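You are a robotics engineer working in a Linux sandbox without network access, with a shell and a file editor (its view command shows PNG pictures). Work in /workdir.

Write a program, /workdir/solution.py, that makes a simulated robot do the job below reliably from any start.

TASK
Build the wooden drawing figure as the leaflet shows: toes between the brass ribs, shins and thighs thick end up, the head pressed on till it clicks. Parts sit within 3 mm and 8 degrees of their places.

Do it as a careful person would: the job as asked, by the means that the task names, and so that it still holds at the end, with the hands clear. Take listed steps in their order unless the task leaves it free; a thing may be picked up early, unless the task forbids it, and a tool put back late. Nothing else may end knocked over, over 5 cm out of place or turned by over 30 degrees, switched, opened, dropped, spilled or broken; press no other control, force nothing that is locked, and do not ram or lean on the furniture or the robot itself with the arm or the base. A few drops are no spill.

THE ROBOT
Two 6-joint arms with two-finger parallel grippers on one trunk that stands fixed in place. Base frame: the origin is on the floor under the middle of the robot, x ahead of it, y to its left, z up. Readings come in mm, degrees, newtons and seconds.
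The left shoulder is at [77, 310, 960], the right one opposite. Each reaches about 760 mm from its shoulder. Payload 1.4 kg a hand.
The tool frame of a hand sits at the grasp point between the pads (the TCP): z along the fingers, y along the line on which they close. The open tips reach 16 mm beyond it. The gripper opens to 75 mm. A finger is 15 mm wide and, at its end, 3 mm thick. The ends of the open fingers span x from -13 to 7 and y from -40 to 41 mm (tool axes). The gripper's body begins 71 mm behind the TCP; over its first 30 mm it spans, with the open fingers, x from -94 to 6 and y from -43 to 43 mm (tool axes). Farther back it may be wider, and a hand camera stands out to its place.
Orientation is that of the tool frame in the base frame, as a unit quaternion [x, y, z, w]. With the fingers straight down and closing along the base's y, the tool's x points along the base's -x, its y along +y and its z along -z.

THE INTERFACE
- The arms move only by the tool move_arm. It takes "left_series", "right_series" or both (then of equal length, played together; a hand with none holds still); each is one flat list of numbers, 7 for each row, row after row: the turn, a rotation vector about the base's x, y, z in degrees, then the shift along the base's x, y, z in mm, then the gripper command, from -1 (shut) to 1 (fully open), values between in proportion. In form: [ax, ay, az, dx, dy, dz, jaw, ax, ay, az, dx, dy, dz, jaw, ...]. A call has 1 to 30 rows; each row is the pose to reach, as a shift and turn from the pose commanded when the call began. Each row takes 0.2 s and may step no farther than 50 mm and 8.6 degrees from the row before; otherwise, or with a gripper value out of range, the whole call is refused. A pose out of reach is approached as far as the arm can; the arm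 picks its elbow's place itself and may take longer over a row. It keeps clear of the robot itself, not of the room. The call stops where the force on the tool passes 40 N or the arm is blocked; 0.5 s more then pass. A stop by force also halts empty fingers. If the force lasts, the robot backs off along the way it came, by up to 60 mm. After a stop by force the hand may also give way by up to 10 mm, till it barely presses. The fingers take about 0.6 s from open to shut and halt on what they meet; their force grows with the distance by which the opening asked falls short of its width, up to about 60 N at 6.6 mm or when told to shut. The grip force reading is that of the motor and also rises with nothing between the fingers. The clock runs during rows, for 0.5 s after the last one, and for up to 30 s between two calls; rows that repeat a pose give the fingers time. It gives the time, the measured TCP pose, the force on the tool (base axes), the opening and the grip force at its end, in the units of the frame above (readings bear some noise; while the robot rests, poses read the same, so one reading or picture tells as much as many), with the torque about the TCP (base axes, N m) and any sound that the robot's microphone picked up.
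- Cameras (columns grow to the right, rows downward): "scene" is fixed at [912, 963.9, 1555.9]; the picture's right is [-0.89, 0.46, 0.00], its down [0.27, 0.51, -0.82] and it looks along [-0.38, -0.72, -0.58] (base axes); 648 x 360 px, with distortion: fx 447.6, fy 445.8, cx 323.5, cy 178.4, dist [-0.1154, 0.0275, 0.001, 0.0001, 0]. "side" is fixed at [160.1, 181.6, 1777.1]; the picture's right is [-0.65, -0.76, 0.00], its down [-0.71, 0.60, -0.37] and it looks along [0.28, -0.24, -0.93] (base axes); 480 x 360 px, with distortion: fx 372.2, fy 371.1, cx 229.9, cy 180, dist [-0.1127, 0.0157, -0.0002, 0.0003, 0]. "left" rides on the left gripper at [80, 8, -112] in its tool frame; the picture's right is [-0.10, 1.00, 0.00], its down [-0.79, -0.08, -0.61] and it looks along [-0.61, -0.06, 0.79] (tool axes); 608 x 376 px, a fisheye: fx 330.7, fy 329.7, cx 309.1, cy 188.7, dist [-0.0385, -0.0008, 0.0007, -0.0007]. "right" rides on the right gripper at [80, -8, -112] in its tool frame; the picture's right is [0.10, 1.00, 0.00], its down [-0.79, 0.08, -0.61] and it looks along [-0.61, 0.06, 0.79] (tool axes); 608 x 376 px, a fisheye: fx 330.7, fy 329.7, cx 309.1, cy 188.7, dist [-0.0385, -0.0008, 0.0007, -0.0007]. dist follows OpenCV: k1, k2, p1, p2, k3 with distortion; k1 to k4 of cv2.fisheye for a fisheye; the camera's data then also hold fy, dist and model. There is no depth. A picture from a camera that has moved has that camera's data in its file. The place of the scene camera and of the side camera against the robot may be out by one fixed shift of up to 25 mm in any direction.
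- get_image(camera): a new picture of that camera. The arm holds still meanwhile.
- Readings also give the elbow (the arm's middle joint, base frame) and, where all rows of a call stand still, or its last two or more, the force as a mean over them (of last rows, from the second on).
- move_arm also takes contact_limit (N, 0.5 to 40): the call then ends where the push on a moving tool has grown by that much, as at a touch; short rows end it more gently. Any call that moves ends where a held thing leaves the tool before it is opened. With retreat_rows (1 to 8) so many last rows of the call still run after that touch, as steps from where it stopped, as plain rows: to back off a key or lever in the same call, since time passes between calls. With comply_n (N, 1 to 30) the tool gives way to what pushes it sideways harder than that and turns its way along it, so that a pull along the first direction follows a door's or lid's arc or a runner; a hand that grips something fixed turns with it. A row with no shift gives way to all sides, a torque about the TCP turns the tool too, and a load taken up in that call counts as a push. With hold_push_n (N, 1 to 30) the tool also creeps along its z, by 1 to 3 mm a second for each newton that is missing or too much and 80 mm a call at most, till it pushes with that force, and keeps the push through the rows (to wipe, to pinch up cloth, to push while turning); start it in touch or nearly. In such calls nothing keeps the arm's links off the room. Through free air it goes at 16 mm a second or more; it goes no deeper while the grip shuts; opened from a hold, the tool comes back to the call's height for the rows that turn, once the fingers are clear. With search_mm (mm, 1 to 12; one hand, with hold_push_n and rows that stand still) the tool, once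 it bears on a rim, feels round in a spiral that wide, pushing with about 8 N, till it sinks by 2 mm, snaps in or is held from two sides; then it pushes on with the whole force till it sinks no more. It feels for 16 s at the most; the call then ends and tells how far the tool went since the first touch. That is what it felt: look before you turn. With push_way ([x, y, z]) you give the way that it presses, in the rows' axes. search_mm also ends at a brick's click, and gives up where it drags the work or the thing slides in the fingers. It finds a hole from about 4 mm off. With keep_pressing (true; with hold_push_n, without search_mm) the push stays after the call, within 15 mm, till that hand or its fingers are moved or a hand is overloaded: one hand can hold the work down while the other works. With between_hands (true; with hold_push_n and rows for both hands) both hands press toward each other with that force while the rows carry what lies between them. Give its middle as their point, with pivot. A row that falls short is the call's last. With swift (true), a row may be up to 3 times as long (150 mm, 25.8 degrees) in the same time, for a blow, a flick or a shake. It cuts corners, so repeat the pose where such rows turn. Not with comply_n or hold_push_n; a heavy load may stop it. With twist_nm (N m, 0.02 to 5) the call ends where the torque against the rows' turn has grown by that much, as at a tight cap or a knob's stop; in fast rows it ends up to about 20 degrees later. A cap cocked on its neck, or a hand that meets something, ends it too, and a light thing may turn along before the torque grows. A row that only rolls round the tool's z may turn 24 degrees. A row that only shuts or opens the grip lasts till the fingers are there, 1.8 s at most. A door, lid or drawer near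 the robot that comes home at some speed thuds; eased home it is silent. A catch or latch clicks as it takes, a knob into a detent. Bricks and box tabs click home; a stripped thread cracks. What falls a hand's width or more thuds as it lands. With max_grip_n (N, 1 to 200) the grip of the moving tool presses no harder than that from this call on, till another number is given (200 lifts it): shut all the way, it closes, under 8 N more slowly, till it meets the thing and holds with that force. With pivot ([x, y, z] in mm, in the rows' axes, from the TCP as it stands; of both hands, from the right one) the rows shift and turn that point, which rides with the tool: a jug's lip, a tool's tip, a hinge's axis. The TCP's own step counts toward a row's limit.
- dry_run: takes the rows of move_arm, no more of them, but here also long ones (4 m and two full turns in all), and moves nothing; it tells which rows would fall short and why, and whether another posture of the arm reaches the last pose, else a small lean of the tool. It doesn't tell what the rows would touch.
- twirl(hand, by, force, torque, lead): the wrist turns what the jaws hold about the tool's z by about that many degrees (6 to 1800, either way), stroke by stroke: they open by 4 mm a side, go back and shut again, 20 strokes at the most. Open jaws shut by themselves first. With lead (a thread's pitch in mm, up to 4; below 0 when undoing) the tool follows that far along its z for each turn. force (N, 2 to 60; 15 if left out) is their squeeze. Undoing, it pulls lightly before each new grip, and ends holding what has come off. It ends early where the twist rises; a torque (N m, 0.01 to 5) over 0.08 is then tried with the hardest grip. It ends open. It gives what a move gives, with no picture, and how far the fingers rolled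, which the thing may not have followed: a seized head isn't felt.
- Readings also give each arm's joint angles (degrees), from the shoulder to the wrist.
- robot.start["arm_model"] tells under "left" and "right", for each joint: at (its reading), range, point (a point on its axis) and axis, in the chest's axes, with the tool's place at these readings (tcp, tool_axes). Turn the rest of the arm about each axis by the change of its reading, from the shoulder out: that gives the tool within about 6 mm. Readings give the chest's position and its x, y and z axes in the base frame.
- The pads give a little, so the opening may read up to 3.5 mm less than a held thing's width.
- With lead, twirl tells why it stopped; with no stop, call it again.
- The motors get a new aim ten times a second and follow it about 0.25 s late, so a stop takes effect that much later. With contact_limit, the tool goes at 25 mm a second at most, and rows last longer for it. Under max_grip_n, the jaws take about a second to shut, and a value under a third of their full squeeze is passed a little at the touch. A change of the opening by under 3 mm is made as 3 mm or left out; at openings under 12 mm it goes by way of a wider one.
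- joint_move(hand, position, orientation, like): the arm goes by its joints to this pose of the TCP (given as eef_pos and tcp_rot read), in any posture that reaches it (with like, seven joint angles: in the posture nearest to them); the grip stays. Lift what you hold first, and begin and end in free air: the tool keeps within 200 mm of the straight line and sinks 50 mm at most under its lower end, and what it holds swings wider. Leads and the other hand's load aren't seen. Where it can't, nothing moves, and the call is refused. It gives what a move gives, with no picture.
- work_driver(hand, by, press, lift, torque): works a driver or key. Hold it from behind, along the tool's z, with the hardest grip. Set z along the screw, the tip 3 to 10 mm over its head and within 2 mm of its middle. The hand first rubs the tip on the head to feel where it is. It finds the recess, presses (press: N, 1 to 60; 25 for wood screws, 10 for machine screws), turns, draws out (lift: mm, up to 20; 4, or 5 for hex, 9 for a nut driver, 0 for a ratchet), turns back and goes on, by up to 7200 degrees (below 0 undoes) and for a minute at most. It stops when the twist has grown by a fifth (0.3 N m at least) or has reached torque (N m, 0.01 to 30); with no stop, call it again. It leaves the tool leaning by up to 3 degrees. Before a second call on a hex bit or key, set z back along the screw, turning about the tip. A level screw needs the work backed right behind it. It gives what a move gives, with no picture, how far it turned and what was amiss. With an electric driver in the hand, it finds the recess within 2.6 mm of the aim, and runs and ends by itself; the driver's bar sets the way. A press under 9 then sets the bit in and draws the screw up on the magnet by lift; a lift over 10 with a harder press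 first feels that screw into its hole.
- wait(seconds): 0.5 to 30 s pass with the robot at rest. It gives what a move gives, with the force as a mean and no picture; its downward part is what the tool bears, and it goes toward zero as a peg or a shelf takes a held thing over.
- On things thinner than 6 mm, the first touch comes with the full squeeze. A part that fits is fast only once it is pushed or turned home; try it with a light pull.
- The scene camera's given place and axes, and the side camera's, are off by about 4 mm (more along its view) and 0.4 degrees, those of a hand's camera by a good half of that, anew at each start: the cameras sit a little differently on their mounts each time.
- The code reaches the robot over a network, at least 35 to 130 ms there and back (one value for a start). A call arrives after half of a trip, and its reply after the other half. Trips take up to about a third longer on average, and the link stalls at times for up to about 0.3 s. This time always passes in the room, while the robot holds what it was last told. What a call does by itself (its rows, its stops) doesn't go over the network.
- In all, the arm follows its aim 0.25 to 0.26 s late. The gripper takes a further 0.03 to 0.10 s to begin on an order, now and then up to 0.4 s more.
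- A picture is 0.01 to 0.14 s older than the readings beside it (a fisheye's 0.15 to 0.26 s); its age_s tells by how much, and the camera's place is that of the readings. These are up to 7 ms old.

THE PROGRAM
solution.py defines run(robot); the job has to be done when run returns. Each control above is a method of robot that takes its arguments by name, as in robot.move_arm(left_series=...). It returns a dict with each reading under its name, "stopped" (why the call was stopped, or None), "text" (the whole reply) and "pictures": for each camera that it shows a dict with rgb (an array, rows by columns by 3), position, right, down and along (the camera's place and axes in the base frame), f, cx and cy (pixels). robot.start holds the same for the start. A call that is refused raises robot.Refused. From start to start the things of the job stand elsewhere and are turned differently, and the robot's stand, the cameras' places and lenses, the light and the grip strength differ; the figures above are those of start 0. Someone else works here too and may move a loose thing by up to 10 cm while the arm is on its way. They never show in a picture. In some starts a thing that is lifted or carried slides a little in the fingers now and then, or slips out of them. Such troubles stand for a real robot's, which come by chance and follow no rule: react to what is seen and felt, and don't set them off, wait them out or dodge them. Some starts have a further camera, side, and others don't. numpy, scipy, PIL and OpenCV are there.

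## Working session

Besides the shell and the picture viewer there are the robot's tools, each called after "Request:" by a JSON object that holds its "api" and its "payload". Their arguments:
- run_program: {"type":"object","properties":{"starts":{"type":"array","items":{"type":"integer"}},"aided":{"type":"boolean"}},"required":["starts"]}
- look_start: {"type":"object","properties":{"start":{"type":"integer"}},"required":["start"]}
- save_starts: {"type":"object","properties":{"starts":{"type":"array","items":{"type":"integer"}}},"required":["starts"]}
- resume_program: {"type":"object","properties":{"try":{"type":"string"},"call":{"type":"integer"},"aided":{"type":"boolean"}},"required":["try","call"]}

Start 0 reads:
clock: 0.0
left_eef_pos: [272.8, 451.0, 1014.7]
left_tcp_rot: [-0.002, 1.0, 0.009, -0.002]
left_force: [0.0, -0.2, -0.5]
left_ft_torque: [0.04, 0.0, -0.02]
left_width: 74.9
left_finger_force: 0.0
left_joint angles: [-30.0, 5.7, 0.0, 90.8, 83.2, 90.9, -29.8]
left_elbow: [100.0, 322.9, 1223.0]
right_eef_pos: [251.6, -475.1, 965.9]
right_tcp_rot: [0.002, 1.0, -0.005, -0.003]
right_force: [-0.1, -0.4, 0.3]
right_ft_torque: [-0.04, -0.01, 0.05]
right_width: 74.9
right_finger_force: 0.0
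right_joint angles: [-36.2, 4.8, 0.0, 102.9, 72.4, 90.7, -36.0]
right_elbow: [94.0, -325.0, 1222.9]
chest position: [-0.0, -0.0, 960.0]
chest axes: [[1.0, -0.0004, 0.0], [0.0004, 1.0, 0.0], [0.0, 0.0, 1.0]]
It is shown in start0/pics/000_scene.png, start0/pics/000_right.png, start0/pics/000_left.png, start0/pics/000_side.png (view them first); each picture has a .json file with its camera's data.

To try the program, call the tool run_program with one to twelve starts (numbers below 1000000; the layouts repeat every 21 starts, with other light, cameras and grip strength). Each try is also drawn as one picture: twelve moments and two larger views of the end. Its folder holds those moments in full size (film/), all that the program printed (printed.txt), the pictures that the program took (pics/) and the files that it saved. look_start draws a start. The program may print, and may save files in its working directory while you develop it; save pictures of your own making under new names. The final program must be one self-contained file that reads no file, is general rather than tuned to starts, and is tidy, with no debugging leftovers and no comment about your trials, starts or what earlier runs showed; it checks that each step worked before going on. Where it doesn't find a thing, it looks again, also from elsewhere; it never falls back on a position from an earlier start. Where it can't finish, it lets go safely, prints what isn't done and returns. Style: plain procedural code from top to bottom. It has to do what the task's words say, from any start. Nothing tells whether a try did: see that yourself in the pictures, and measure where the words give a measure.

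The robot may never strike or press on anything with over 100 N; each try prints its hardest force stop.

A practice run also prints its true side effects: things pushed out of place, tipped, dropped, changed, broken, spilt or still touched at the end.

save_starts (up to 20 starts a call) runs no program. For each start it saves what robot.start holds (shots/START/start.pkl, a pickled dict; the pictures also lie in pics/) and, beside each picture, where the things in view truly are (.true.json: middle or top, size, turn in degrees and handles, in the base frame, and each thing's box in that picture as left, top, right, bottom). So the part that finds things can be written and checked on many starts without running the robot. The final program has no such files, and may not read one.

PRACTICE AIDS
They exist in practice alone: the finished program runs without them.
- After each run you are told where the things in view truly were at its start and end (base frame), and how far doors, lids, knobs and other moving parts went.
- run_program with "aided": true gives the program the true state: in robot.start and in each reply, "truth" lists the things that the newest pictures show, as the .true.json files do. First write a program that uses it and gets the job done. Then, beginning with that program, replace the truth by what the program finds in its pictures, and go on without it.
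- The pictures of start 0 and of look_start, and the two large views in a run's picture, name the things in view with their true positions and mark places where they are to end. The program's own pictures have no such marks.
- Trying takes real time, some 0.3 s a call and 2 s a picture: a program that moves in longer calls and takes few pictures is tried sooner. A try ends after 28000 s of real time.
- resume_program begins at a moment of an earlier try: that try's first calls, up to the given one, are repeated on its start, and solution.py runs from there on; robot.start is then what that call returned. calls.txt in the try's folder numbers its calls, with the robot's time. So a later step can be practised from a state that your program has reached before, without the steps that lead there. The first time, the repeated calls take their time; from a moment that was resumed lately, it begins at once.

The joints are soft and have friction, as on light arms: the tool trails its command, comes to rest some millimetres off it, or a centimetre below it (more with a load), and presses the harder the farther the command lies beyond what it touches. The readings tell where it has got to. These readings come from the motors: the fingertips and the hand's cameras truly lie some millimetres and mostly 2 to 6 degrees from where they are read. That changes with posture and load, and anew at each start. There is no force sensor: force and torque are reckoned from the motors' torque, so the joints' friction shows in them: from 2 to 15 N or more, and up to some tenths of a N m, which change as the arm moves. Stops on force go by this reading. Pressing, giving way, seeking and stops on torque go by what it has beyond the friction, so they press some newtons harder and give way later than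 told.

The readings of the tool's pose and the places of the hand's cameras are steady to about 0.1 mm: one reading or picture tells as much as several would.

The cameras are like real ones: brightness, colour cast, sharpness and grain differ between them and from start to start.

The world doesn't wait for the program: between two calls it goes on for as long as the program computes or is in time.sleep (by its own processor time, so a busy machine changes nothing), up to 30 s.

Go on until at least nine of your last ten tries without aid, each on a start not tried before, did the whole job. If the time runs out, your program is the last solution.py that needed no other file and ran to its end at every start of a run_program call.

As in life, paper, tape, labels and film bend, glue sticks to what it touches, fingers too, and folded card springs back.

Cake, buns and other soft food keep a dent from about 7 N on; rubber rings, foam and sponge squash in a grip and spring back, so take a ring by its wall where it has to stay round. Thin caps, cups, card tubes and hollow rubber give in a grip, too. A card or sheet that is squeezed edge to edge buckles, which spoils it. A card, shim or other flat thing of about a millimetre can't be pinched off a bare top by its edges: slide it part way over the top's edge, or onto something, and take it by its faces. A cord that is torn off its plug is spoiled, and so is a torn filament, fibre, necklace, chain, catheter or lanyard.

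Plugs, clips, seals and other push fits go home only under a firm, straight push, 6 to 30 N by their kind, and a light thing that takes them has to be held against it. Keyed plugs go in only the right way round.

```bash
cd /workdir; ls -laR . | head -60; for f in start0/pics/*.json; do echo $f; cat $f; echo; done; nproc; free -g; python3 -c "import cv2, numpy, scipy; print(cv2.__version__, numpy.__version__, scipy.__version__)"
```

```text
.:
total 16
drwxr-xr-x  4 agent agent 4096 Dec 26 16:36 .
drwxr-xr-x 22 root  root  4096 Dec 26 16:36 ..
drwxr-xr-x  2 agent agent 4096 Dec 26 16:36 pics
drwxr-xr-x  3 agent agent 4096 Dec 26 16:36 start0

./pics:
total 8
drwxr-xr-x 2 agent agent 4096 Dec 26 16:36 .
drwxr-xr-x 4 agent agent 4096 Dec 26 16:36 ..

./start0:
total 12
drwxr-xr-x 3 agent agent 4096 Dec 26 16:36 .
drwxr-xr-x 4 agent agent 4096 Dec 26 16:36 ..
drwxr-xr-x 2 agent agent 4096 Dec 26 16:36 pics

./start0/pics:
total 1228
drwxr-xr-x 2 agent agent   4096 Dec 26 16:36 .
drwxr-xr-x 3 agent agent   4096 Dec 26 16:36 ..
-rw-r--r-- 1 agent agent    275 Jan  1  1970 000_left.json
-rw-r--r-- 1 agent agent 292355 Jan  1  1970 000_left.png
-rw-r--r-- 1 agent agent    276 Jan  1  1970 000_right.json
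-rw-r--r-- 1 agent agent 309832 Jan  1  1970 000_right.png
-rw-r--r-- 1 agent agent    272 Jan  1  1970 000_scene.json
-rw-r--r-- 1 agent agent 330416 Jan  1  1970 000_scene.png
-rw-r--r-- 1 agent agent    276 Jan  1  1970 000_side.json
-rw-r--r-- 1 agent agent 294047 Jan  1  1970 000_side.png
start0/pics/000_left.json
{"position": [193.4, 456.0, 1127.3], "right": [0.0951, 0.9953, 0.0171], "down": [0.7893, -0.0858, 0.6079], "along": [0.6066, -0.0443, -0.7938], "f": 330.7, "cx": 309.1, "cy": 188.7, "fy": 329.7, "dist": [-0.0385, -0.0008, 0.0007, -0.0007], "model": "fisheye", "age_s": 0.232}
start0/pics/000_right.json
{"position": [172.2, -480.4, 1078.2], "right": [-0.0918, 0.9958, -0.0086], "down": [0.7924, 0.0782, 0.6051], "along": [0.6032, 0.0487, -0.7961], "f": 330.7, "cx": 309.1, "cy": 188.7, "fy": 329.7, "dist": [-0.0385, -0.0008, 0.0007, -0.0007], "model": "fisheye", "age_s": 0.235}
start0/pics/000_scene.json
{"position": [912.0, 963.9, 1555.9], "right": [-0.8864, 0.4629, 0.0], "down": [0.2671, 0.5113, -0.8168], "along": [-0.3782, -0.724, -0.5769], "f": 447.6, "cx": 323.5, "cy": 178.4, "fy": 445.8, "dist": [-0.1154, 0.0275, 0.001, 0.0001, 0], "model": "radial", "age_s": 0.105}
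start0/pics/000_side.json
{"position": [160.1, 181.6, 1777.1], "right": [-0.6474, -0.7622, 0.0], "down": [-0.7094, 0.6026, -0.3656], "along": [0.2786, -0.2367, -0.9308], "f": 372.2, "cx": 229.9, "cy": 180.0, "fy": 371.1, "dist": [-0.1127, 0.0157, -0.0002, 0.0003, 0], "model": "radial", "age_s": 0.111}
2
               total        used        free      shared  buff/cache   available
Mem:               3           0           3           0           0           3
Swap:              0           0           0
4.12.0 2.3.5 1.16.1
```

View /workdir/start0/pics/000_scene.png

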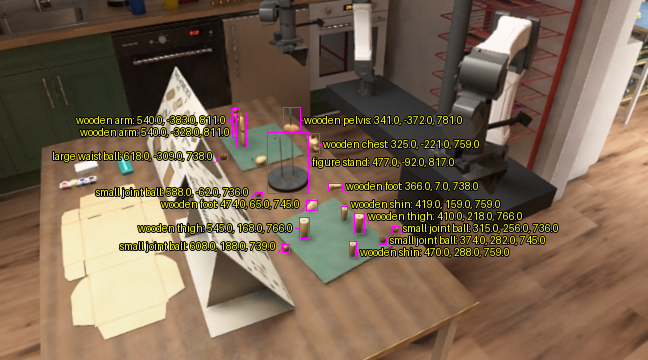

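View /workdir/start0/pics/000_side.png

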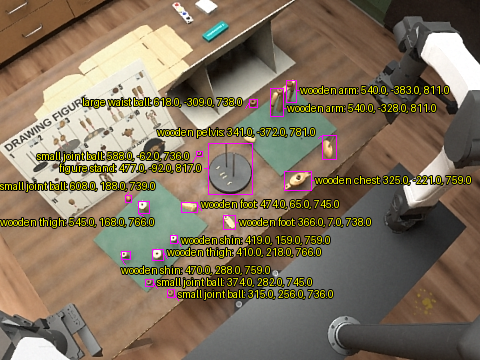

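View /workdir/start0/pics/000_left.png

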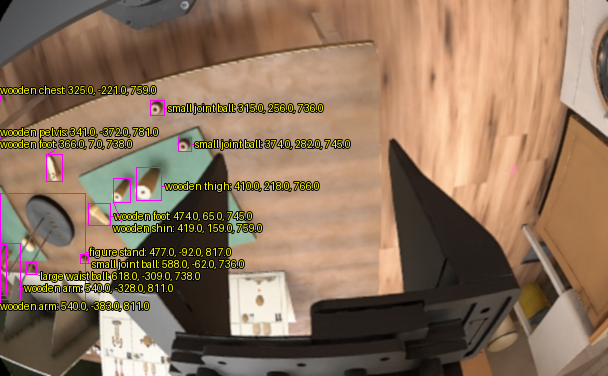

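View /workdir/start0/pics/000_right.png

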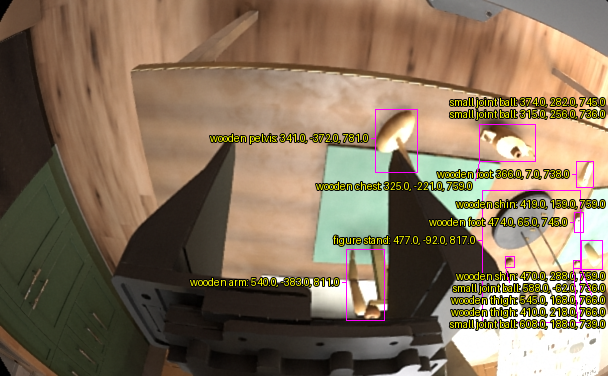

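Request:
{"api": "save_starts", "payload": {"starts": [0,1,2,3,4,5,6,7,8,9,10,11,12,13,14,15,16,17,18,19]}}

```text
shots/0: start.pkl, pics/000_scene.true.json, pics/000_right.true.json, pics/000_left.true.json, pics/000_side.true.json
shots/1: start.pkl, pics/000_scene.true.json, pics/000_right.true.json, pics/000_left.true.json, pics/000_side.true.json
shots/2: start.pkl, pics/000_scene.true.json, pics/000_right.true.json, pics/000_left.true.json, pics/000_side.true.json
shots/3: start.pkl, pics/000_scene.true.json, pics/000_right.true.json, pics/000_left.true.json, pics/000_side.true.json
shots/4: start.pkl, pics/000_scene.true.json, pics/000_right.true.json, pics/000_left.true.json, pics/000_side.true.json
shots/5: start.pkl, pics/000_scene.true.json, pics/000_right.true.json, pics/000_left.true.json, pics/000_side.true.json
shots/6: start.pkl, pics/000_scene.true.json, pics/000_right.true.json, pics/000_left.true.json, pics/000_side.true.json
shots/7: start.pkl, pics/000_scene.true.json, pics/000_right.true.json, pics/000_left.true.json, pics/000_side.true.json
shots/8: start.pkl, pics/000_scene.true.json, pics/000_right.true.json, pics/000_left.true.json, pics/000_side.true.json
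shots/9: start.pkl, pics/000_scene.true.json, pics/000_right.true.json, pics/000_left.true.json, pics/000_side.true.json
shots/10: start.pkl, pics/000_scene.true.json, pics/000_right.true.json, pics/000_left.true.json, pics/000_side.true.json
shots/11: start.pkl, pics/000_scene.true.json, pics/000_right.true.json, pics/000_left.true.json, pics/000_side.true.json
shots/12: start.pkl, pics/000_scene.true.json, pics/000_right.true.json, pics/000_left.true.json, pics/000_side.true.json
shots/13: start.pkl, pics/000_scene.true.json, pics/000_right.true.json, pics/000_left.true.json, pics/000_side.true.json
shots/14: start.pkl, pics/000_scene.true.json, pics/000_right.true.json, pics/000_left.true.json, pics/000_side.true.json
shots/15: start.pkl, pics/000_scene.true.json, pics/000_right.true.json, pics/000_left.true.json, pics/000_side.true.json
shots/16: start.pkl, pics/000_scene.true.json, pics/000_right.true.json, pics/000_left.true.json, pics/000_side.true.json
shots/17: start.pkl, pics/000_scene.true.json, pics/000_right.true.json, pics/000_left.true.json, pics/000_side.true.json
shots/18: start.pkl, pics/000_scene.true.json, pics/000_right.true.json, pics/000_left.true.json, pics/000_side.true.json
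shots/19: start.pkl, pics/000_scene.true.json, pics/000_right.true.json, pics/000_left.true.json, pics/000_side.true.json
```

Request:
{"api": "look_start", "payload": {"start": 1}}

```text
clock: 0.0
left_eef_pos: [351.3, 185.6, 968.6]
left_tcp_rot: [0.002, 1.0, 0.003, 0.007]
left_force: [-0.3, -0.5, -0.6]
left_ft_torque: [0.0, 0.02, 0.0]
left_width: 75.0
left_finger_force: 0.1
left_joint angles: [19.2, 17.5, 0.0, 86.8, 75.1, 90.7, 19.0]
left_elbow: [153.9, 267.2, 1212.0]
right_eef_pos: [351.2, -182.7, 967.9]
right_tcp_rot: [0.0, 1.0, 0.007, 0.005]
right_force: [0.2, 0.2, -0.7]
right_ft_torque: [0.03, -0.03, 0.0]
right_width: 75.0
right_finger_force: 0.1
right_joint angles: [19.1, 17.6, 0.0, 86.8, 74.8, 89.5, 19.0]
right_elbow: [154.0, -266.9, 1212.0]
chest position: [-0.1, -0.1, 960.0]
chest axes: [[1.0, -0.0004, 0.0], [0.0004, 1.0, 0.0], [0.0, 0.0, 1.0]]
pictures: runs/002_start1/pics/000_scene.png, runs/002_start1/pics/000_right.png, runs/002_start1/pics/000_left.png, runs/002_start1/pics/000_side.png
```

```bash
cd /workdir; ls shots/0 shots/0/pics; cat shots/0/pics/000_scene.true.json; echo; python3 -c "
import pickle
d=pickle.load(open('shots/0/start.pkl','rb'))
for k,v in d.items():
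    if k=='pictures':
        for c,p in v.items(): print(c,{a:(b if a!='rgb' else b.shape) for a,b in p.items()})
    else: print(k,':',v)
"
```

```text
shots/0:
pics
start.pkl

shots/0/pics:
000_left.json
000_left.png
000_left.true.json
000_right.json
000_right.png
000_right.true.json
000_scene.json
000_scene.png
000_scene.true.json
000_side.json
000_side.png
000_side.true.json
{"time_s": 0.0, "things": [{"name": "figure stand", "centre": [477.0, -92.0, 817.0], "size": [130.0, 130.0, 175.0], "yaw": 173.0, "tilt": 0, "foot_top_z": [730.0, 905.0], "box": [267, 132, 308, 193]}, {"name": "wooden foot", "centre": [366.0, 7.0, 738.0], "size": [18.0, 45.0, 16.0], "yaw": -91.0, "tilt": 0, "foot_top_z": [730.0, 746.0], "box": [328, 183, 342, 191]}, {"name": "wooden foot", "centre": [474.0, 65.0, 745.0], "size": [18.0, 45.0, 16.0], "yaw": 129.0, "tilt": 33, "foot_top_z": [728.0, 761.0], "box": [306, 200, 317, 210]}, {"name": "wooden shin", "centre": [419.0, 159.0, 759.0], "size": [17.0, 17.0, 41.0], "yaw": -81.0, "tilt": 0, "foot_top_z": [739.0, 780.0], "box": [341, 206, 347, 221]}, {"name": "wooden shin", "centre": [470.0, 288.0, 759.0], "size": [17.0, 17.0, 41.0], "yaw": -81.0, "tilt": 0, "foot_top_z": [739.0, 780.0], "box": [349, 241, 356, 257]}, {"name": "small joint ball", "centre": [588.0, -62.0, 736.0], "size": [18.0, 18.0, 13.0], "yaw": 114.0, "tilt": 0, "foot_top_z": [730.0, 743.0], "box": [255, 192, 262, 197]}, {"name": "small joint ball", "centre": [315.0, 256.0, 736.0], "size": [18.0, 18.0, 13.0], "yaw": -68.0, "tilt": 0, "foot_top_z": [730.0, 743.0], "box": [392, 226, 399, 233]}, {"name": "wooden thigh", "centre": [545.0, 168.0, 766.0], "size": [26.0, 26.0, 54.0], "yaw": 40.0, "tilt": 0, "foot_top_z": [739.0, 793.0], "box": [299, 217, 309, 238]}, {"name": "wooden thigh",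 "centre": [410.0, 218.0, 766.0], "size": [26.0, 26.0, 54.0], "yaw": -81.0, "tilt": 0, "foot_top_z": [739.0, 793.0], "box": [354, 213, 364, 233]}, {"name": "small joint ball", "centre": [608.0, 188.0, 739.0], "size": [18.0, 18.0, 13.0], "yaw": 90.0, "tilt": 80, "foot_top_z": [726.0, 752.0], "box": [282, 244, 289, 252]}, {"name": "small joint ball", "centre": [374.0, 282.0, 745.0], "size": [18.0, 18.0, 13.0], "yaw": 104.0, "tilt": 0, "foot_top_z": [739.0, 752.0], "box": [379, 237, 386, 244]}, {"name": "wooden pelvis", "centre": [341.0, -372.0, 781.0], "size": [62.0, 29.0, 102.0], "yaw": -31.0, "tilt": 0, "foot_top_z": [730.0, 832.0], "box": [283, 107, 300, 133]}, {"name": "large waist ball", "centre": [618.0, -309.0, 738.0], "size": [26.0, 26.0, 16.0], "yaw": -3.0, "tilt": 0, "foot_top_z": [730.0, 746.0], "box": [219, 153, 227, 161]}, {"name": "wooden chest", "centre": [325.0, -221.0, 759.0], "size": [91.0, 32.0, 58.0], "yaw": -98.0, "tilt": 0, "foot_top_z": [730.0, 788.0], "box": [308, 133, 319, 153]}, {"name": "wooden arm", "centre": [540.0, -383.0, 811.0], "size": [43.0, 22.0, 117.0], "yaw": -90.0, "tilt": 4, "foot_top_z": [751.0, 871.0], "box": [232, 108, 239, 137]}, {"name": "wooden arm", "centre": [540.0, -328.0, 811.0], "size": [43.0, 22.0, 117.0], "yaw": 90.0, "tilt": 4, "foot_top_z": [751.0, 871.0], "box": [236, 113, 246, 147]}]}
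stopped : None
text : clock: 0.0
left_eef_pos: [272.8, 451.0, 1014.7]
left_tcp_rot: [-0.002, 1.0, 0.009, -0.002]
left_force: [0.0, -0.2, -0.5]
left_ft_torque: [0.04, 0.0, -0.02]
left_width: 74.9
left_finger_force: 0.0
left_joint angles: [-30.0, 5.7, 0.0, 90.8, 83.2, 90.9, -29.8]
left_elbow: [100.0, 322.9, 1223.0]
right_eef_pos: [251.6, -475.1, 965.9]
right_tcp_rot: [0.002, 1.0, -0.005, -0.003]
right_force: [-0.1, -0.4, 0.3]
right_ft_torque: [-0.04, -0.01, 0.05]
right_width: 74.9
right_finger_force: 0.0
right_joint angles: [-36.2, 4.8, 0.0, 102.9, 72.4, 90.7, -36.0]
right_elbow: [94.0, -325.0, 1222.9]
chest position: [-0.0, -0.0, 960.0]
chest axes: [[1.0, -0.0004, 0.0], [0.0004, 1.0, 0.0], [0.0, 0.0, 1.0]]
clock : 0.0
left_eef_pos : [272.8, 451.0, 1014.7]
left_tcp_rot : [-0.002, 1.0, 0.009, -0.002]
left_force : [0.0, -0.2, -0.5]
left_ft_torque : [0.04, 0.0, -0.02]
left_width : 74.9
left_finger_force : 0.0
left_joint angles : [-30.0, 5.7, 0.0, 90.8, 83.2, 90.9, -29.8]
left_elbow : [100.0, 322.9, 1223.0]
right_eef_pos : [251.6, -475.1, 965.9]
right_tcp_rot : [0.002, 1.0, -0.005, -0.003]
right_force : [-0.1, -0.4, 0.3]
right_ft_torque : [-0.04, -0.01, 0.05]
right_width : 74.9
right_finger_force : 0.0
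right_joint angles : [-36.2, 4.8, 0.0, 102.9, 72.4, 90.7, -36.0]
right_elbow : [94.0, -325.0, 1222.9]
chest position : [-0.0, -0.0, 960.0]
chest axes : [[1.0, -0.0004, 0.0], [0.0004, 1.0, 0.0], [0.0, 0.0, 1.0]]
scene {'position': array([ 912. ,  963.9, 1555.9]), 'right': array([-0.8864,  0.4629,  0.    ]), 'down': array([ 0.2671,  0.5113, -0.8168]), 'along': array([-0.3782, -0.724 , -0.5769]), 'f': 447.6, 'cx': 323.5, 'cy': 178.4, 'fy': 445.8, 'dist': array([-1.154e-01,  2.750e-02,  1.000e-03,  1.000e-04,  0.000e+00]), 'model': 'radial', 'age_s': 0.105, 'rgb': (360, 648, 3)}
right {'position': array([ 172.2, -480.4, 1078.2]), 'right': array([-0.0918,  0.9958, -0.0086]), 'down': array([0.7924, 0.0782, 0.6051]), 'along': array([ 0.6032,  0.0487, -0.7961]), 'f': 330.7, 'cx': 309.1, 'cy': 188.7, 'fy': 329.7, 'dist': array([-0.0385, -0.0008,  0.0007, -0.0007]), 'model': 'fisheye', 'age_s': 0.235, 'rgb': (376, 608, 3)}
left {'position': array([ 193.4,  456. , 1127.3]), 'right': array([0.0951, 0.9953, 0.0171]), 'down': array([ 0.7893, -0.0858,  0.6079]), 'along': array([ 0.6066, -0.0443, -0.7938]), 'f': 330.7, 'cx': 309.1, 'cy': 188.7, 'fy': 329.7, 'dist': array([-0.0385, -0.0008,  0.0007, -0.0007]), 'model': 'fisheye', 'age_s': 0.232, 'rgb': (376, 608, 3)}
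side {'position': array([ 160.1,  181.6, 1777.1]), 'right': array([-0.6474, -0.7622,  0.    ]), 'down': array([-0.7094,  0.6026, -0.3656]), 'along': array([ 0.2786, -0.2367, -0.9308]), 'f': 372.2, 'cx': 229.9, 'cy': 180.0, 'fy': 371.1, 'dist': array([-0.1127,  0.0157, -0.0002,  0.0003,  0.    ]), 'model': 'radial', 'age_s': 0.111, 'rgb': (360, 480, 3)}
arm_model : {'left': {'at': [-29.99, 5.66, 0.0, 90.78, 83.2, 90.93, -29.8], 'range': [[-148.0, 173.0], [-88.0, 118.0], [0.0, 0.0], [2.0, 175.0], [-88.0, 88.0], [2.0, 178.0], [-118.0, 118.0]], 'point': [[60.0, 300.0, -40.9], [77.3, 310.0, 0.0], [77.3, 310.0, 0.0], [99.9, 323.0, 262.7], [316.6, 448.0, 294.8], [351.2, 468.0, 221.1], [316.9, 448.9, 185.5]], 'axis': [[0.0, 0.0, -1.0], [-0.4998, 0.8661, 0.0], [0.0, 0.0, 0.0], [-0.4998, 0.8661, 0.0], [-0.4998, 0.8661, 0.0], [0.8661, 0.4998, 0.0062], [0.0027, -0.0171, 0.9999]], 'slides': [False, False, False, False, False, False, False], 'tcp': [272.5, 451.0, 54.7], 'tool_axes': [[-1.0, -0.0034, 0.0027], [-0.0034, 0.9998, 0.0171], [-0.0027, 0.0171, -0.9999]]}, 'right': {'at': [-36.24, 4.77, 0.0, 102.86, 72.35, 90.69, -35.97], 'range': [[-148.0, 173.0], [-88.0, 118.0], [0.0, 0.0], [2.0, 175.0], [-88.0, 88.0], [2.0, 178.0], [-118.0, 118.0]], 'point': [[60.0, -300.0, -40.9], [76.1, -311.8, 0.0], [76.1, -311.8, 0.0], [93.9, -324.8, 263.1], [296.8, -473.6, 246.0], [328.7, -497.0, 172.0], [296.6, -474.0, 136.7]], 'axis': [[0.0, 0.0, 1.0], [0.5912, 0.8065, 0.0], [0.0, 0.0, 0.0], [0.5912, 0.8065, 0.0], [0.5912, 0.8065, 0.0], [-0.8065, 0.5912, -0.0002], [-0.007, -0.0098, -0.9999]], 'slides': [False, False, False, False, False, False, False], 'tcp': [251.7, -475.0, 6.0], 'tool_axes': [[-1.0, 0.0049, 0.0069], [0.0048, 0.9999, -0.0098], [-0.007, -0.0098, -0.9999]]}}
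```

View /workdir/runs/002_start1/pics/000_scene.png

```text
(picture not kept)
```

```bash
cd /workdir; cat > tab.py <<'E'
import json,glob,sys,pickle
def truth(s):
    T={}
    for f in glob.glob(f'shots/{s}/pics/*.true.json'):
        for t in json.load(open(f))['things']:
            T[(t['name'],tuple(t['centre']))]=t
    return sorted(T.values(),key=lambda t:t['name'])
if __name__=='__main__':
  for s in map(int,sys.argv[1:]):
    d=pickle.load(open(f'shots/{s}/start.pkl','rb'))
    print('==',s,d['left_eef_pos'],d['right_eef_pos'],{c:p['position'].tolist() for c,p in d['pictures'].items() if c in('scene','side')})
    for t in truth(s): print('  ',t['name'],t['centre'],t['size'],t['yaw'],t['tilt'],t['foot_top_z'],{k:v for k,v in t.items() if k not in('name','centre','size','yaw','tilt','foot_top_z','box')} or '')
E
python3 tab.py 0 1 2 3 4 5
python3 -c "
import pickle,cv2
for s in [0,1]:
  d=pickle.load(open(f'shots/{s}/start.pkl','rb'))
  for c in ['scene','side']:
    cv2.imwrite(f'pics/s{s}_{c}.png',cv2.resize(d['pictures'][c]['rgb'][...,::-1],None,fx=2.5,fy=2.5,interpolation=cv2.INTER_CUBIC))
"
```

```text
== 0 [272.8, 451.0, 1014.7] [251.6, -475.1, 965.9] {'scene': [912.0, 963.9, 1555.9], 'side': [160.1, 181.6, 1777.1]}
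   figure stand [477.0, -92.0, 817.0] [130.0, 130.0, 175.0] 173.0 0 [730.0, 905.0] 
   large waist ball [618.0, -309.0, 738.0] [26.0, 26.0, 16.0] -3.0 0 [730.0, 746.0] 
   small joint ball [588.0, -62.0, 736.0] [18.0, 18.0, 13.0] 114.0 0 [730.0, 743.0] 
   small joint ball [315.0, 256.0, 736.0] [18.0, 18.0, 13.0] -68.0 0 [730.0, 743.0] 
   small joint ball [608.0, 188.0, 739.0] [18.0, 18.0, 13.0] 90.0 80 [726.0, 752.0] 
   small joint ball [374.0, 282.0, 745.0] [18.0, 18.0, 13.0] 104.0 0 [739.0, 752.0] 
   wooden arm [540.0, -383.0, 811.0] [43.0, 22.0, 117.0] -90.0 4 [751.0, 871.0] 
   wooden arm [540.0, -328.0, 811.0] [43.0, 22.0, 117.0] 90.0 4 [751.0, 871.0] 
   wooden chest [325.0, -221.0, 759.0] [91.0, 32.0, 58.0] -98.0 0 [730.0, 788.0] 
   wooden foot [366.0, 7.0, 738.0] [18.0, 45.0, 16.0] -91.0 0 [730.0, 746.0] 
   wooden foot [474.0, 65.0, 745.0] [18.0, 45.0, 16.0] 129.0 33 [728.0, 761.0] 
   wooden pelvis [341.0, -372.0, 781.0] [62.0, 29.0, 102.0] -31.0 0 [730.0, 832.0] 
   wooden shin [419.0, 159.0, 759.0] [17.0, 17.0, 41.0] -81.0 0 [739.0, 780.0] 
   wooden shin [470.0, 288.0, 759.0] [17.0, 17.0, 41.0] -81.0 0 [739.0, 780.0] 
   wooden thigh [545.0, 168.0, 766.0] [26.0, 26.0, 54.0] 40.0 0 [739.0, 793.0] 
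   wooden thigh [410.0, 218.0, 766.0] [26.0, 26.0, 54.0] -81.0 0 [739.0, 793.0] 
== 1 [351.3, 185.6, 968.6] [351.2, -182.7, 967.9] {'scene': [805.5, -485.8, 1624.1], 'side': [20.2, 843.2, 1300.3]}
   figure stand [495.0, 15.0, 817.0] [130.0, 130.0, 175.0] -167.0 0 [730.0, 905.0] 
   large waist ball [551.0, -305.0, 742.0] [26.0, 26.0, 16.0] -100.0 29 [728.0, 756.0] 
   small joint ball [336.0, 108.0, 736.0] [18.0, 18.0, 13.0] 77.0 0 [730.0, 743.0] 
   small joint ball [554.0, 239.0, 739.0] [18.0, 18.0, 13.0] 85.0 100 [726.0, 752.0] 
   small joint ball [354.0, 32.0, 736.0] [18.0, 18.0, 13.0] 119.0 0 [730.0, 743.0] 
   small joint ball [291.0, 216.0, 736.0] [18.0, 18.0, 13.0] 42.0 0 [730.0, 743.0] 
   wooden arm [490.0, -283.0, 811.0] [43.0, 22.0, 117.0] -90.0 4 [751.0, 871.0] 
   wooden arm [490.0, -228.0, 811.0] [43.0, 22.0, 117.0] 90.0 4 [751.0, 871.0] 
   wooden chest [289.0, -323.0, 759.0] [91.0, 32.0, 58.0] -119.0 0 [730.0, 788.0] 
   wooden foot [549.0, 304.0, 743.0] [18.0, 45.0, 16.0] 155.0 28 [728.0, 758.0] 
   wooden foot [480.0, 445.0, 738.0] [18.0, 45.0, 16.0] 67.0 0 [730.0, 746.0] 
   wooden pelvis [367.0, -442.0, 781.0] [62.0, 29.0, 102.0] 148.0 0 [730.0, 832.0] 
   wooden shin [373.0, 252.0, 759.0] [17.0, 17.0, 41.0] -145.0 0 [739.0, 780.0] 
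   wooden shin [430.0, 352.0, 759.0] [17.0, 17.0, 41.0] -90.0 0 [739.0, 780.0] 
   wooden thigh [500.0, 232.0, 766.0] [26.0, 26.0, 54.0] -90.0 0 [739.0, 793.0] 
   wooden thigh [360.0, 292.0, 766.0] [26.0, 26.0, 54.0] -90.0 0 [739.0, 793.0] 
== 2 [281.8, 436.1, 966.6] [329.2, -218.5, 998.4] {'scene': [1205.7, 642.5, 1644.6], 'side': [224.8, 607.9, 1543.8]}
   figure stand [517.0, -97.0, 817.0] [130.0, 130.0, 175.0] 175.0 0 [730.0, 905.0] 
   large waist ball [336.0, -350.0, 738.0] [26.0, 26.0, 16.0] 144.0 180 [730.0, 746.0] 
   small joint ball [524.0, 307.0, 736.0] [18.0, 18.0, 13.0] 97.0 0 [730.0, 743.0] 
   small joint ball [565.0, 135.0, 745.0] [18.0, 18.0, 13.0] -166.0 0 [739.0, 752.0] 
   small joint ball [627.0, 271.0, 736.0] [18.0, 18.0, 13.0] 25.0 0 [730.0, 743.0] 
   small joint ball [368.0, 169.0, 736.0] [18.0, 18.0, 13.0] -141.0 0 [730.0, 743.0] 
   wooden arm [536.0, -454.0, 811.0] [43.0, 22.0, 117.0] -98.0 4 [751.0, 871.0] 
   wooden arm [543.0, -399.0, 811.0] [43.0, 22.0, 117.0] 82.0 4 [751.0, 871.0] 
   wooden chest [462.0, -320.0, 768.0] [91.0, 32.0, 58.0] 101.0 0 [739.0, 797.0] 
   wooden foot [404.0, -133.0, 738.0] [18.0, 45.0, 16.0] 150.0 0 [730.0, 746.0] 
   wooden foot [606.0, 197.0, 747.0] [18.0, 45.0, 16.0] 51.0 0 [739.0, 755.0] 
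   wooden pelvis [442.0, -200.0, 781.0] [62.0, 29.0, 102.0] -2.0 0 [730.0, 832.0] 
   wooden shin [460.0, 85.0, 759.0] [17.0, 17.0, 41.0] -90.0 0 [739.0, 780.0] 
   wooden shin [528.0, 193.0, 759.0] [17.0, 17.0, 41.0] 28.0 0 [739.0, 780.0] 
   wooden thigh [600.0, 85.0, 766.0] [26.0, 26.0, 54.0] -90.0 0 [739.0, 793.0] 
   wooden thigh [460.0, 145.0, 766.0] [26.0, 26.0, 54.0] -90.0 0 [739.0, 793.0] 
== 3 [265.0, 63.1, 1008.4] [304.9, -142.1, 968.3] {'scene': [168.0, 753.6, 1374.1], 'side': [745.9, 677.5, 1372.7]}
   figure stand [486.0, -14.0, 817.0] [130.0, 130.0, 175.0] -21.0 0 [730.0, 905.0] 
   large waist ball [414.0, -355.0, 747.0] [26.0, 26.0, 16.0] -140.0 0 [739.0, 755.0] 
   small joint ball [295.0, -51.0, 736.0] [18.0, 18.0, 13.0] 19.0 0 [730.0, 743.0] 
   small joint ball [312.0, 27.0, 736.0] [18.0, 18.0, 13.0] 39.0 0 [730.0, 743.0] 
   small joint ball [572.0, 130.0, 736.0] [18.0, 18.0, 13.0] 111.0 0 [730.0, 743.0] 
   small joint ball [280.0, 192.0, 736.0] [18.0, 18.0, 13.0] -16.0 0 [730.0, 743.0] 
   wooden arm [485.0, -355.0, 811.0] [43.0, 22.0, 117.0] -103.0 4 [751.0, 871.0] 
   wooden arm [497.0, -302.0, 811.0] [43.0, 22.0, 117.0] 77.0 4 [751.0, 871.0] 
   wooden chest [336.0, -324.0, 768.0] [91.0, 32.0, 58.0] -33.0 0 [739.0, 797.0] 
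   wooden foot [422.0, 196.0, 747.0] [18.0, 45.0, 16.0] 28.0 0 [739.0, 755.0] 
   wooden foot [495.0, 381.0, 738.0] [18.0, 45.0, 16.0] -157.0 0 [730.0, 746.0] 
   wooden pelvis [381.0, -256.0, 790.0] [62.0, 29.0, 102.0] 10.0 0 [739.0, 841.0] 
   wooden shin [360.0, 185.0, 759.0] [17.0, 17.0, 41.0] -90.0 0 [739.0, 780.0] 
   wooden shin [430.0, 305.0, 759.0] [17.0, 17.0, 41.0] -90.0 0 [739.0, 780.0] 
   wooden thigh [500.0, 185.0, 766.0] [26.0, 26.0, 54.0] -90.0 0 [739.0, 793.0] 
   wooden thigh [346.0, 260.0, 766.0] [26.0, 26.0, 54.0] 41.0 0 [739.0, 793.0] 
== 4 [274.6, 443.0, 965.8] [303.9, -138.0, 990.6] {'scene': [765.0, 558.4, 1434.5], 'side': [148.2, 260.0, 1735.0]}
   figure stand [465.0, -86.0, 817.0] [130.0, 130.0, 175.0] -116.0 0 [730.0, 905.0] 
   large waist ball [294.0, -152.0, 738.0] [26.0, 26.0, 16.0] -124.0 0 [730.0, 746.0] 
   small joint ball [469.0, 86.0, 745.0] [18.0, 18.0, 13.0] 8.0 0 [739.0, 752.0] 
   small joint ball [415.0, 318.0, 739.0] [18.0, 18.0, 13.0] 137.0 122 [725.0, 753.0] 
   small joint ball [341.0, -66.0, 736.0] [18.0, 18.0, 13.0] 70.0 0 [730.0, 743.0] 
   small joint ball [327.0, 135.0, 745.0] [18.0, 18.0, 13.0] -85.0 0 [739.0, 752.0] 
   wooden arm [490.0, -382.0, 811.0] [43.0, 22.0, 117.0] -90.0 4 [751.0, 871.0] 
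   wooden arm [490.0, -328.0, 811.0] [43.0, 22.0, 117.0] 90.0 4 [751.0, 871.0] 
   wooden chest [362.0, -382.0, 768.0] [91.0, 32.0, 58.0] 118.0 0 [739.0, 797.0] 
   wooden foot [282.0, -224.0, 738.0] [18.0, 45.0, 16.0] -43.0 0 [730.0, 746.0] 
   wooden foot [452.0, 33.0, 742.0] [18.0, 45.0, 16.0] 91.0 39 [730.0, 754.0] 
   wooden pelvis [279.0, -370.0, 781.0] [62.0, 29.0, 102.0] -172.0 0 [730.0, 832.0] 
   wooden shin [361.0, 144.0, 759.0] [17.0, 17.0, 41.0] -93.0 0 [739.0, 780.0] 
   wooden shin [447.0, 243.0, 759.0] [17.0, 17.0, 41.0] 11.0 0 [739.0, 780.0] 
   wooden thigh [500.0, 136.0, 766.0] [26.0, 26.0, 54.0] -93.0 0 [739.0, 793.0] 
   wooden thigh [364.0, 204.0, 766.0] [26.0, 26.0, 54.0] -93.0 0 [739.0, 793.0] 
== 5 [304.0, 137.7, 968.3] [310.1, -123.2, 1000.5] {'scene': [929.8, 210.0, 1601.8], 'side': [74.0, 709.3, 1921.3]}
   figure stand [449.0, -69.0, 817.0] [130.0, 130.0, 175.0] -87.0 0 [730.0, 905.0] 
   large waist ball [319.0, -318.0, 738.0] [26.0, 26.0, 16.0] -152.0 0 [730.0, 746.0] 
   small joint ball [335.0, -102.0, 736.0] [18.0, 18.0, 13.0] -149.0 0 [730.0, 743.0] 
   small joint ball [568.0, 216.0, 745.0] [18.0, 18.0, 13.0] 140.0 0 [739.0, 752.0] 
   small joint ball [474.0, 362.0, 736.0] [18.0, 18.0, 13.0] -114.0 0 [730.0, 743.0] 
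   small joint ball [564.0, 68.0, 745.0] [18.0, 18.0, 13.0] -27.0 0 [739.0, 752.0] 
   wooden arm [540.0, -383.0, 811.0] [43.0, 22.0, 117.0] -90.0 4 [751.0, 871.0] 
   wooden arm [540.0, -328.0, 811.0] [43.0, 22.0, 117.0] 90.0 4 [751.0, 871.0] 
   wooden chest [404.0, -245.0, 768.0] [91.0, 32.0, 58.0] -70.0 0 [739.0, 797.0] 
   wooden foot [350.0, 44.0, 738.0] [18.0, 45.0, 16.0] -57.0 0 [730.0, 746.0] 
   wooden foot [330.0, -33.0, 738.0] [18.0, 45.0, 16.0] 12.0 0 [730.0, 746.0] 
   wooden pelvis [607.0, -193.0, 781.0] [62.0, 29.0, 102.0] -95.0 0 [730.0, 832.0] 
   wooden shin [419.0, 150.0, 759.0] [17.0, 17.0, 41.0] -91.0 0 [739.0, 780.0] 
   wooden shin [492.0, 268.0, 759.0] [17.0, 17.0, 41.0] -91.0 0 [739.0, 780.0] 
   wooden thigh [571.0, 141.0, 766.0] [26.0, 26.0, 54.0] 92.0 0 [739.0, 793.0] 
   wooden thigh [420.0, 210.0, 766.0] [26.0, 26.0, 54.0] -91.0 0 [739.0, 793.0] 
```

View /workdir/pics/s0_side.png

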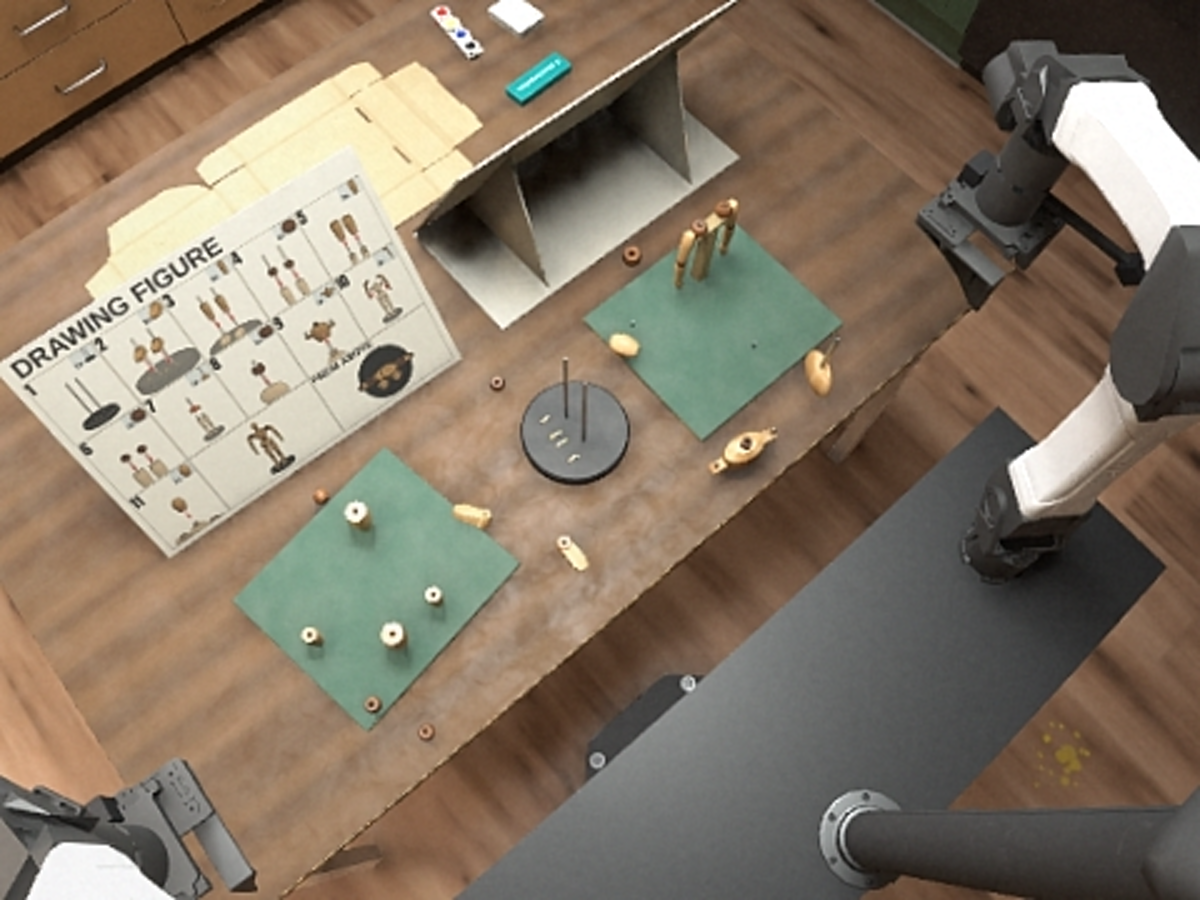

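View /workdir/pics/s0_scene.png

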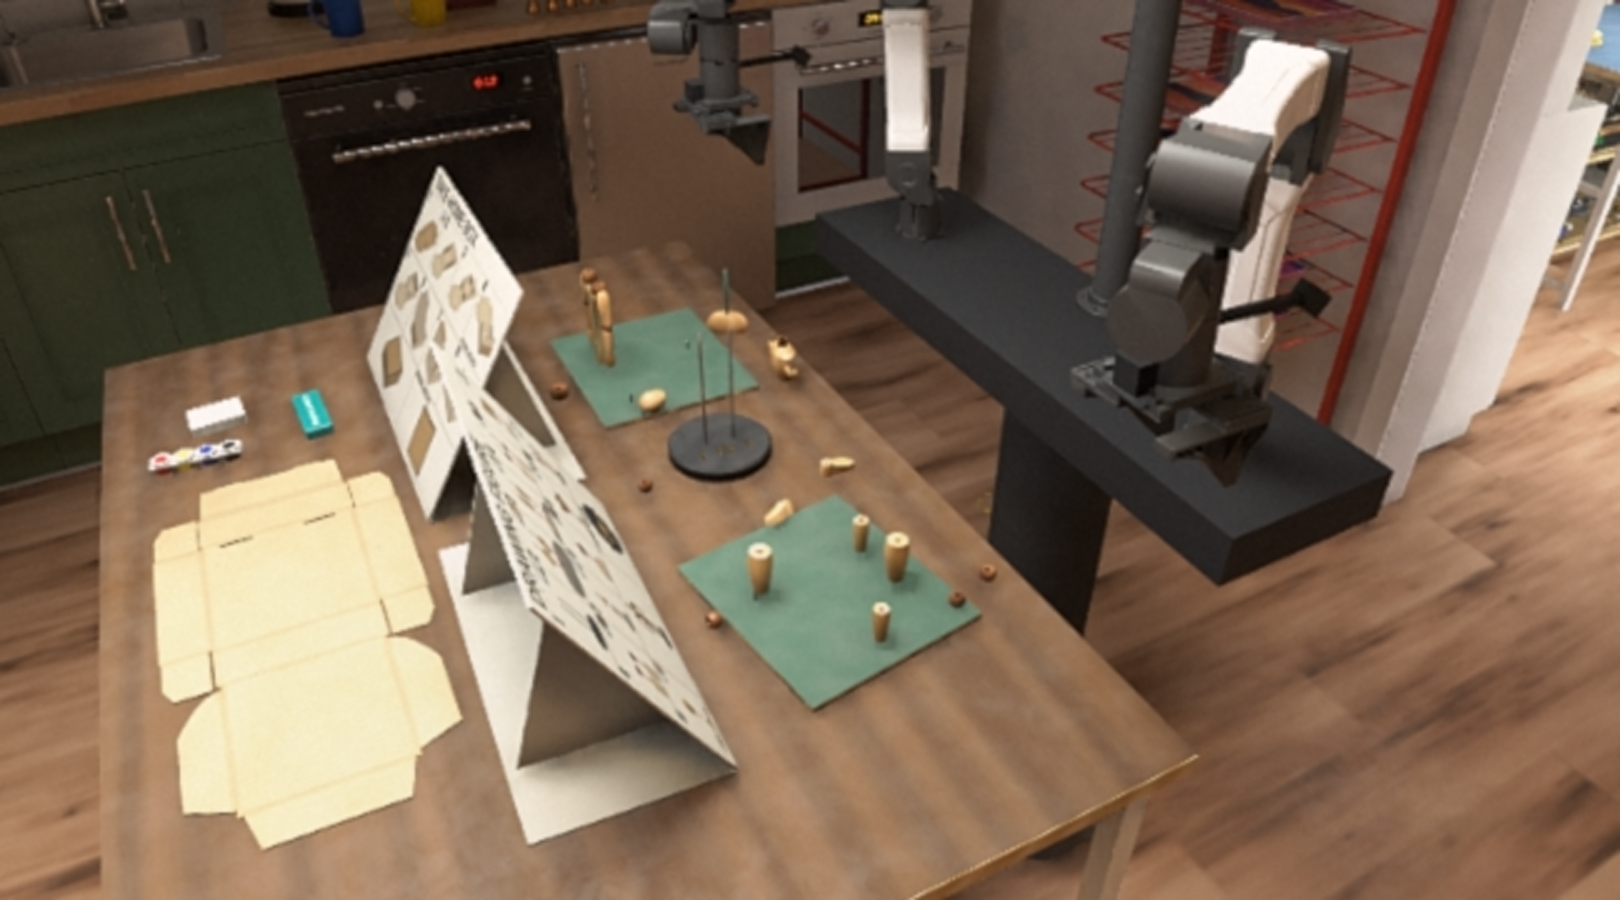

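Request:
{"api": "save_starts", "payload": {"starts": [20,21,22,23,24,25,26,27,28,29,30,31,32,33,34,35,36,37,38,39]}}

```text
shots/20: start.pkl, pics/000_scene.true.json, pics/000_right.true.json, pics/000_left.true.json, pics/000_side.true.json
shots/21: start.pkl, pics/000_scene.true.json, pics/000_right.true.json, pics/000_left.true.json, pics/000_side.true.json
shots/22: start.pkl, pics/000_scene.true.json, pics/000_right.true.json, pics/000_left.true.json, pics/000_side.true.json
shots/23: start.pkl, pics/000_scene.true.json, pics/000_right.true.json, pics/000_left.true.json, pics/000_side.true.json
shots/24: start.pkl, pics/000_scene.true.json, pics/000_right.true.json, pics/000_left.true.json, pics/000_side.true.json
shots/25: start.pkl, pics/000_scene.true.json, pics/000_right.true.json, pics/000_left.true.json, pics/000_side.true.json
shots/26: start.pkl, pics/000_scene.true.json, pics/000_right.true.json, pics/000_left.true.json, pics/000_side.true.json
shots/27: start.pkl, pics/000_scene.true.json, pics/000_right.true.json, pics/000_left.true.json, pics/000_side.true.json
shots/28: start.pkl, pics/000_scene.true.json, pics/000_right.true.json, pics/000_left.true.json, pics/000_side.true.json
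shots/29: start.pkl, pics/000_scene.true.json, pics/000_right.true.json, pics/000_left.true.json, pics/000_side.true.json
shots/30: start.pkl, pics/000_scene.true.json, pics/000_right.true.json, pics/000_left.true.json, pics/000_side.true.json
shots/31: start.pkl, pics/000_scene.true.json, pics/000_right.true.json, pics/000_left.true.json, pics/000_side.true.json
shots/32: start.pkl, pics/000_scene.true.json, pics/000_right.true.json, pics/000_left.true.json, pics/000_side.true.json
shots/33: start.pkl, pics/000_scene.true.json, pics/000_right.true.json, pics/000_left.true.json, pics/000_side.true.json
shots/34: start.pkl, pics/000_scene.true.json, pics/000_right.true.json, pics/000_left.true.json, pics/000_side.true.json
shots/35: start.pkl, pics/000_scene.true.json, pics/000_right.true.json, pics/000_left.true.json, pics/000_side.true.json
shots/36: start.pkl, pics/000_scene.true.json, pics/000_right.true.json, pics/000_left.true.json, pics/000_side.true.json
shots/37: start.pkl, pics/000_scene.true.json, pics/000_right.true.json, pics/000_left.true.json, pics/000_side.true.json
shots/38: start.pkl, pics/000_scene.true.json, pics/000_right.true.json, pics/000_left.true.json, pics/000_side.true.json
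shots/39: start.pkl, pics/000_scene.true.json, pics/000_right.true.json, pics/000_left.true.json, pics/000_side.true.json
```

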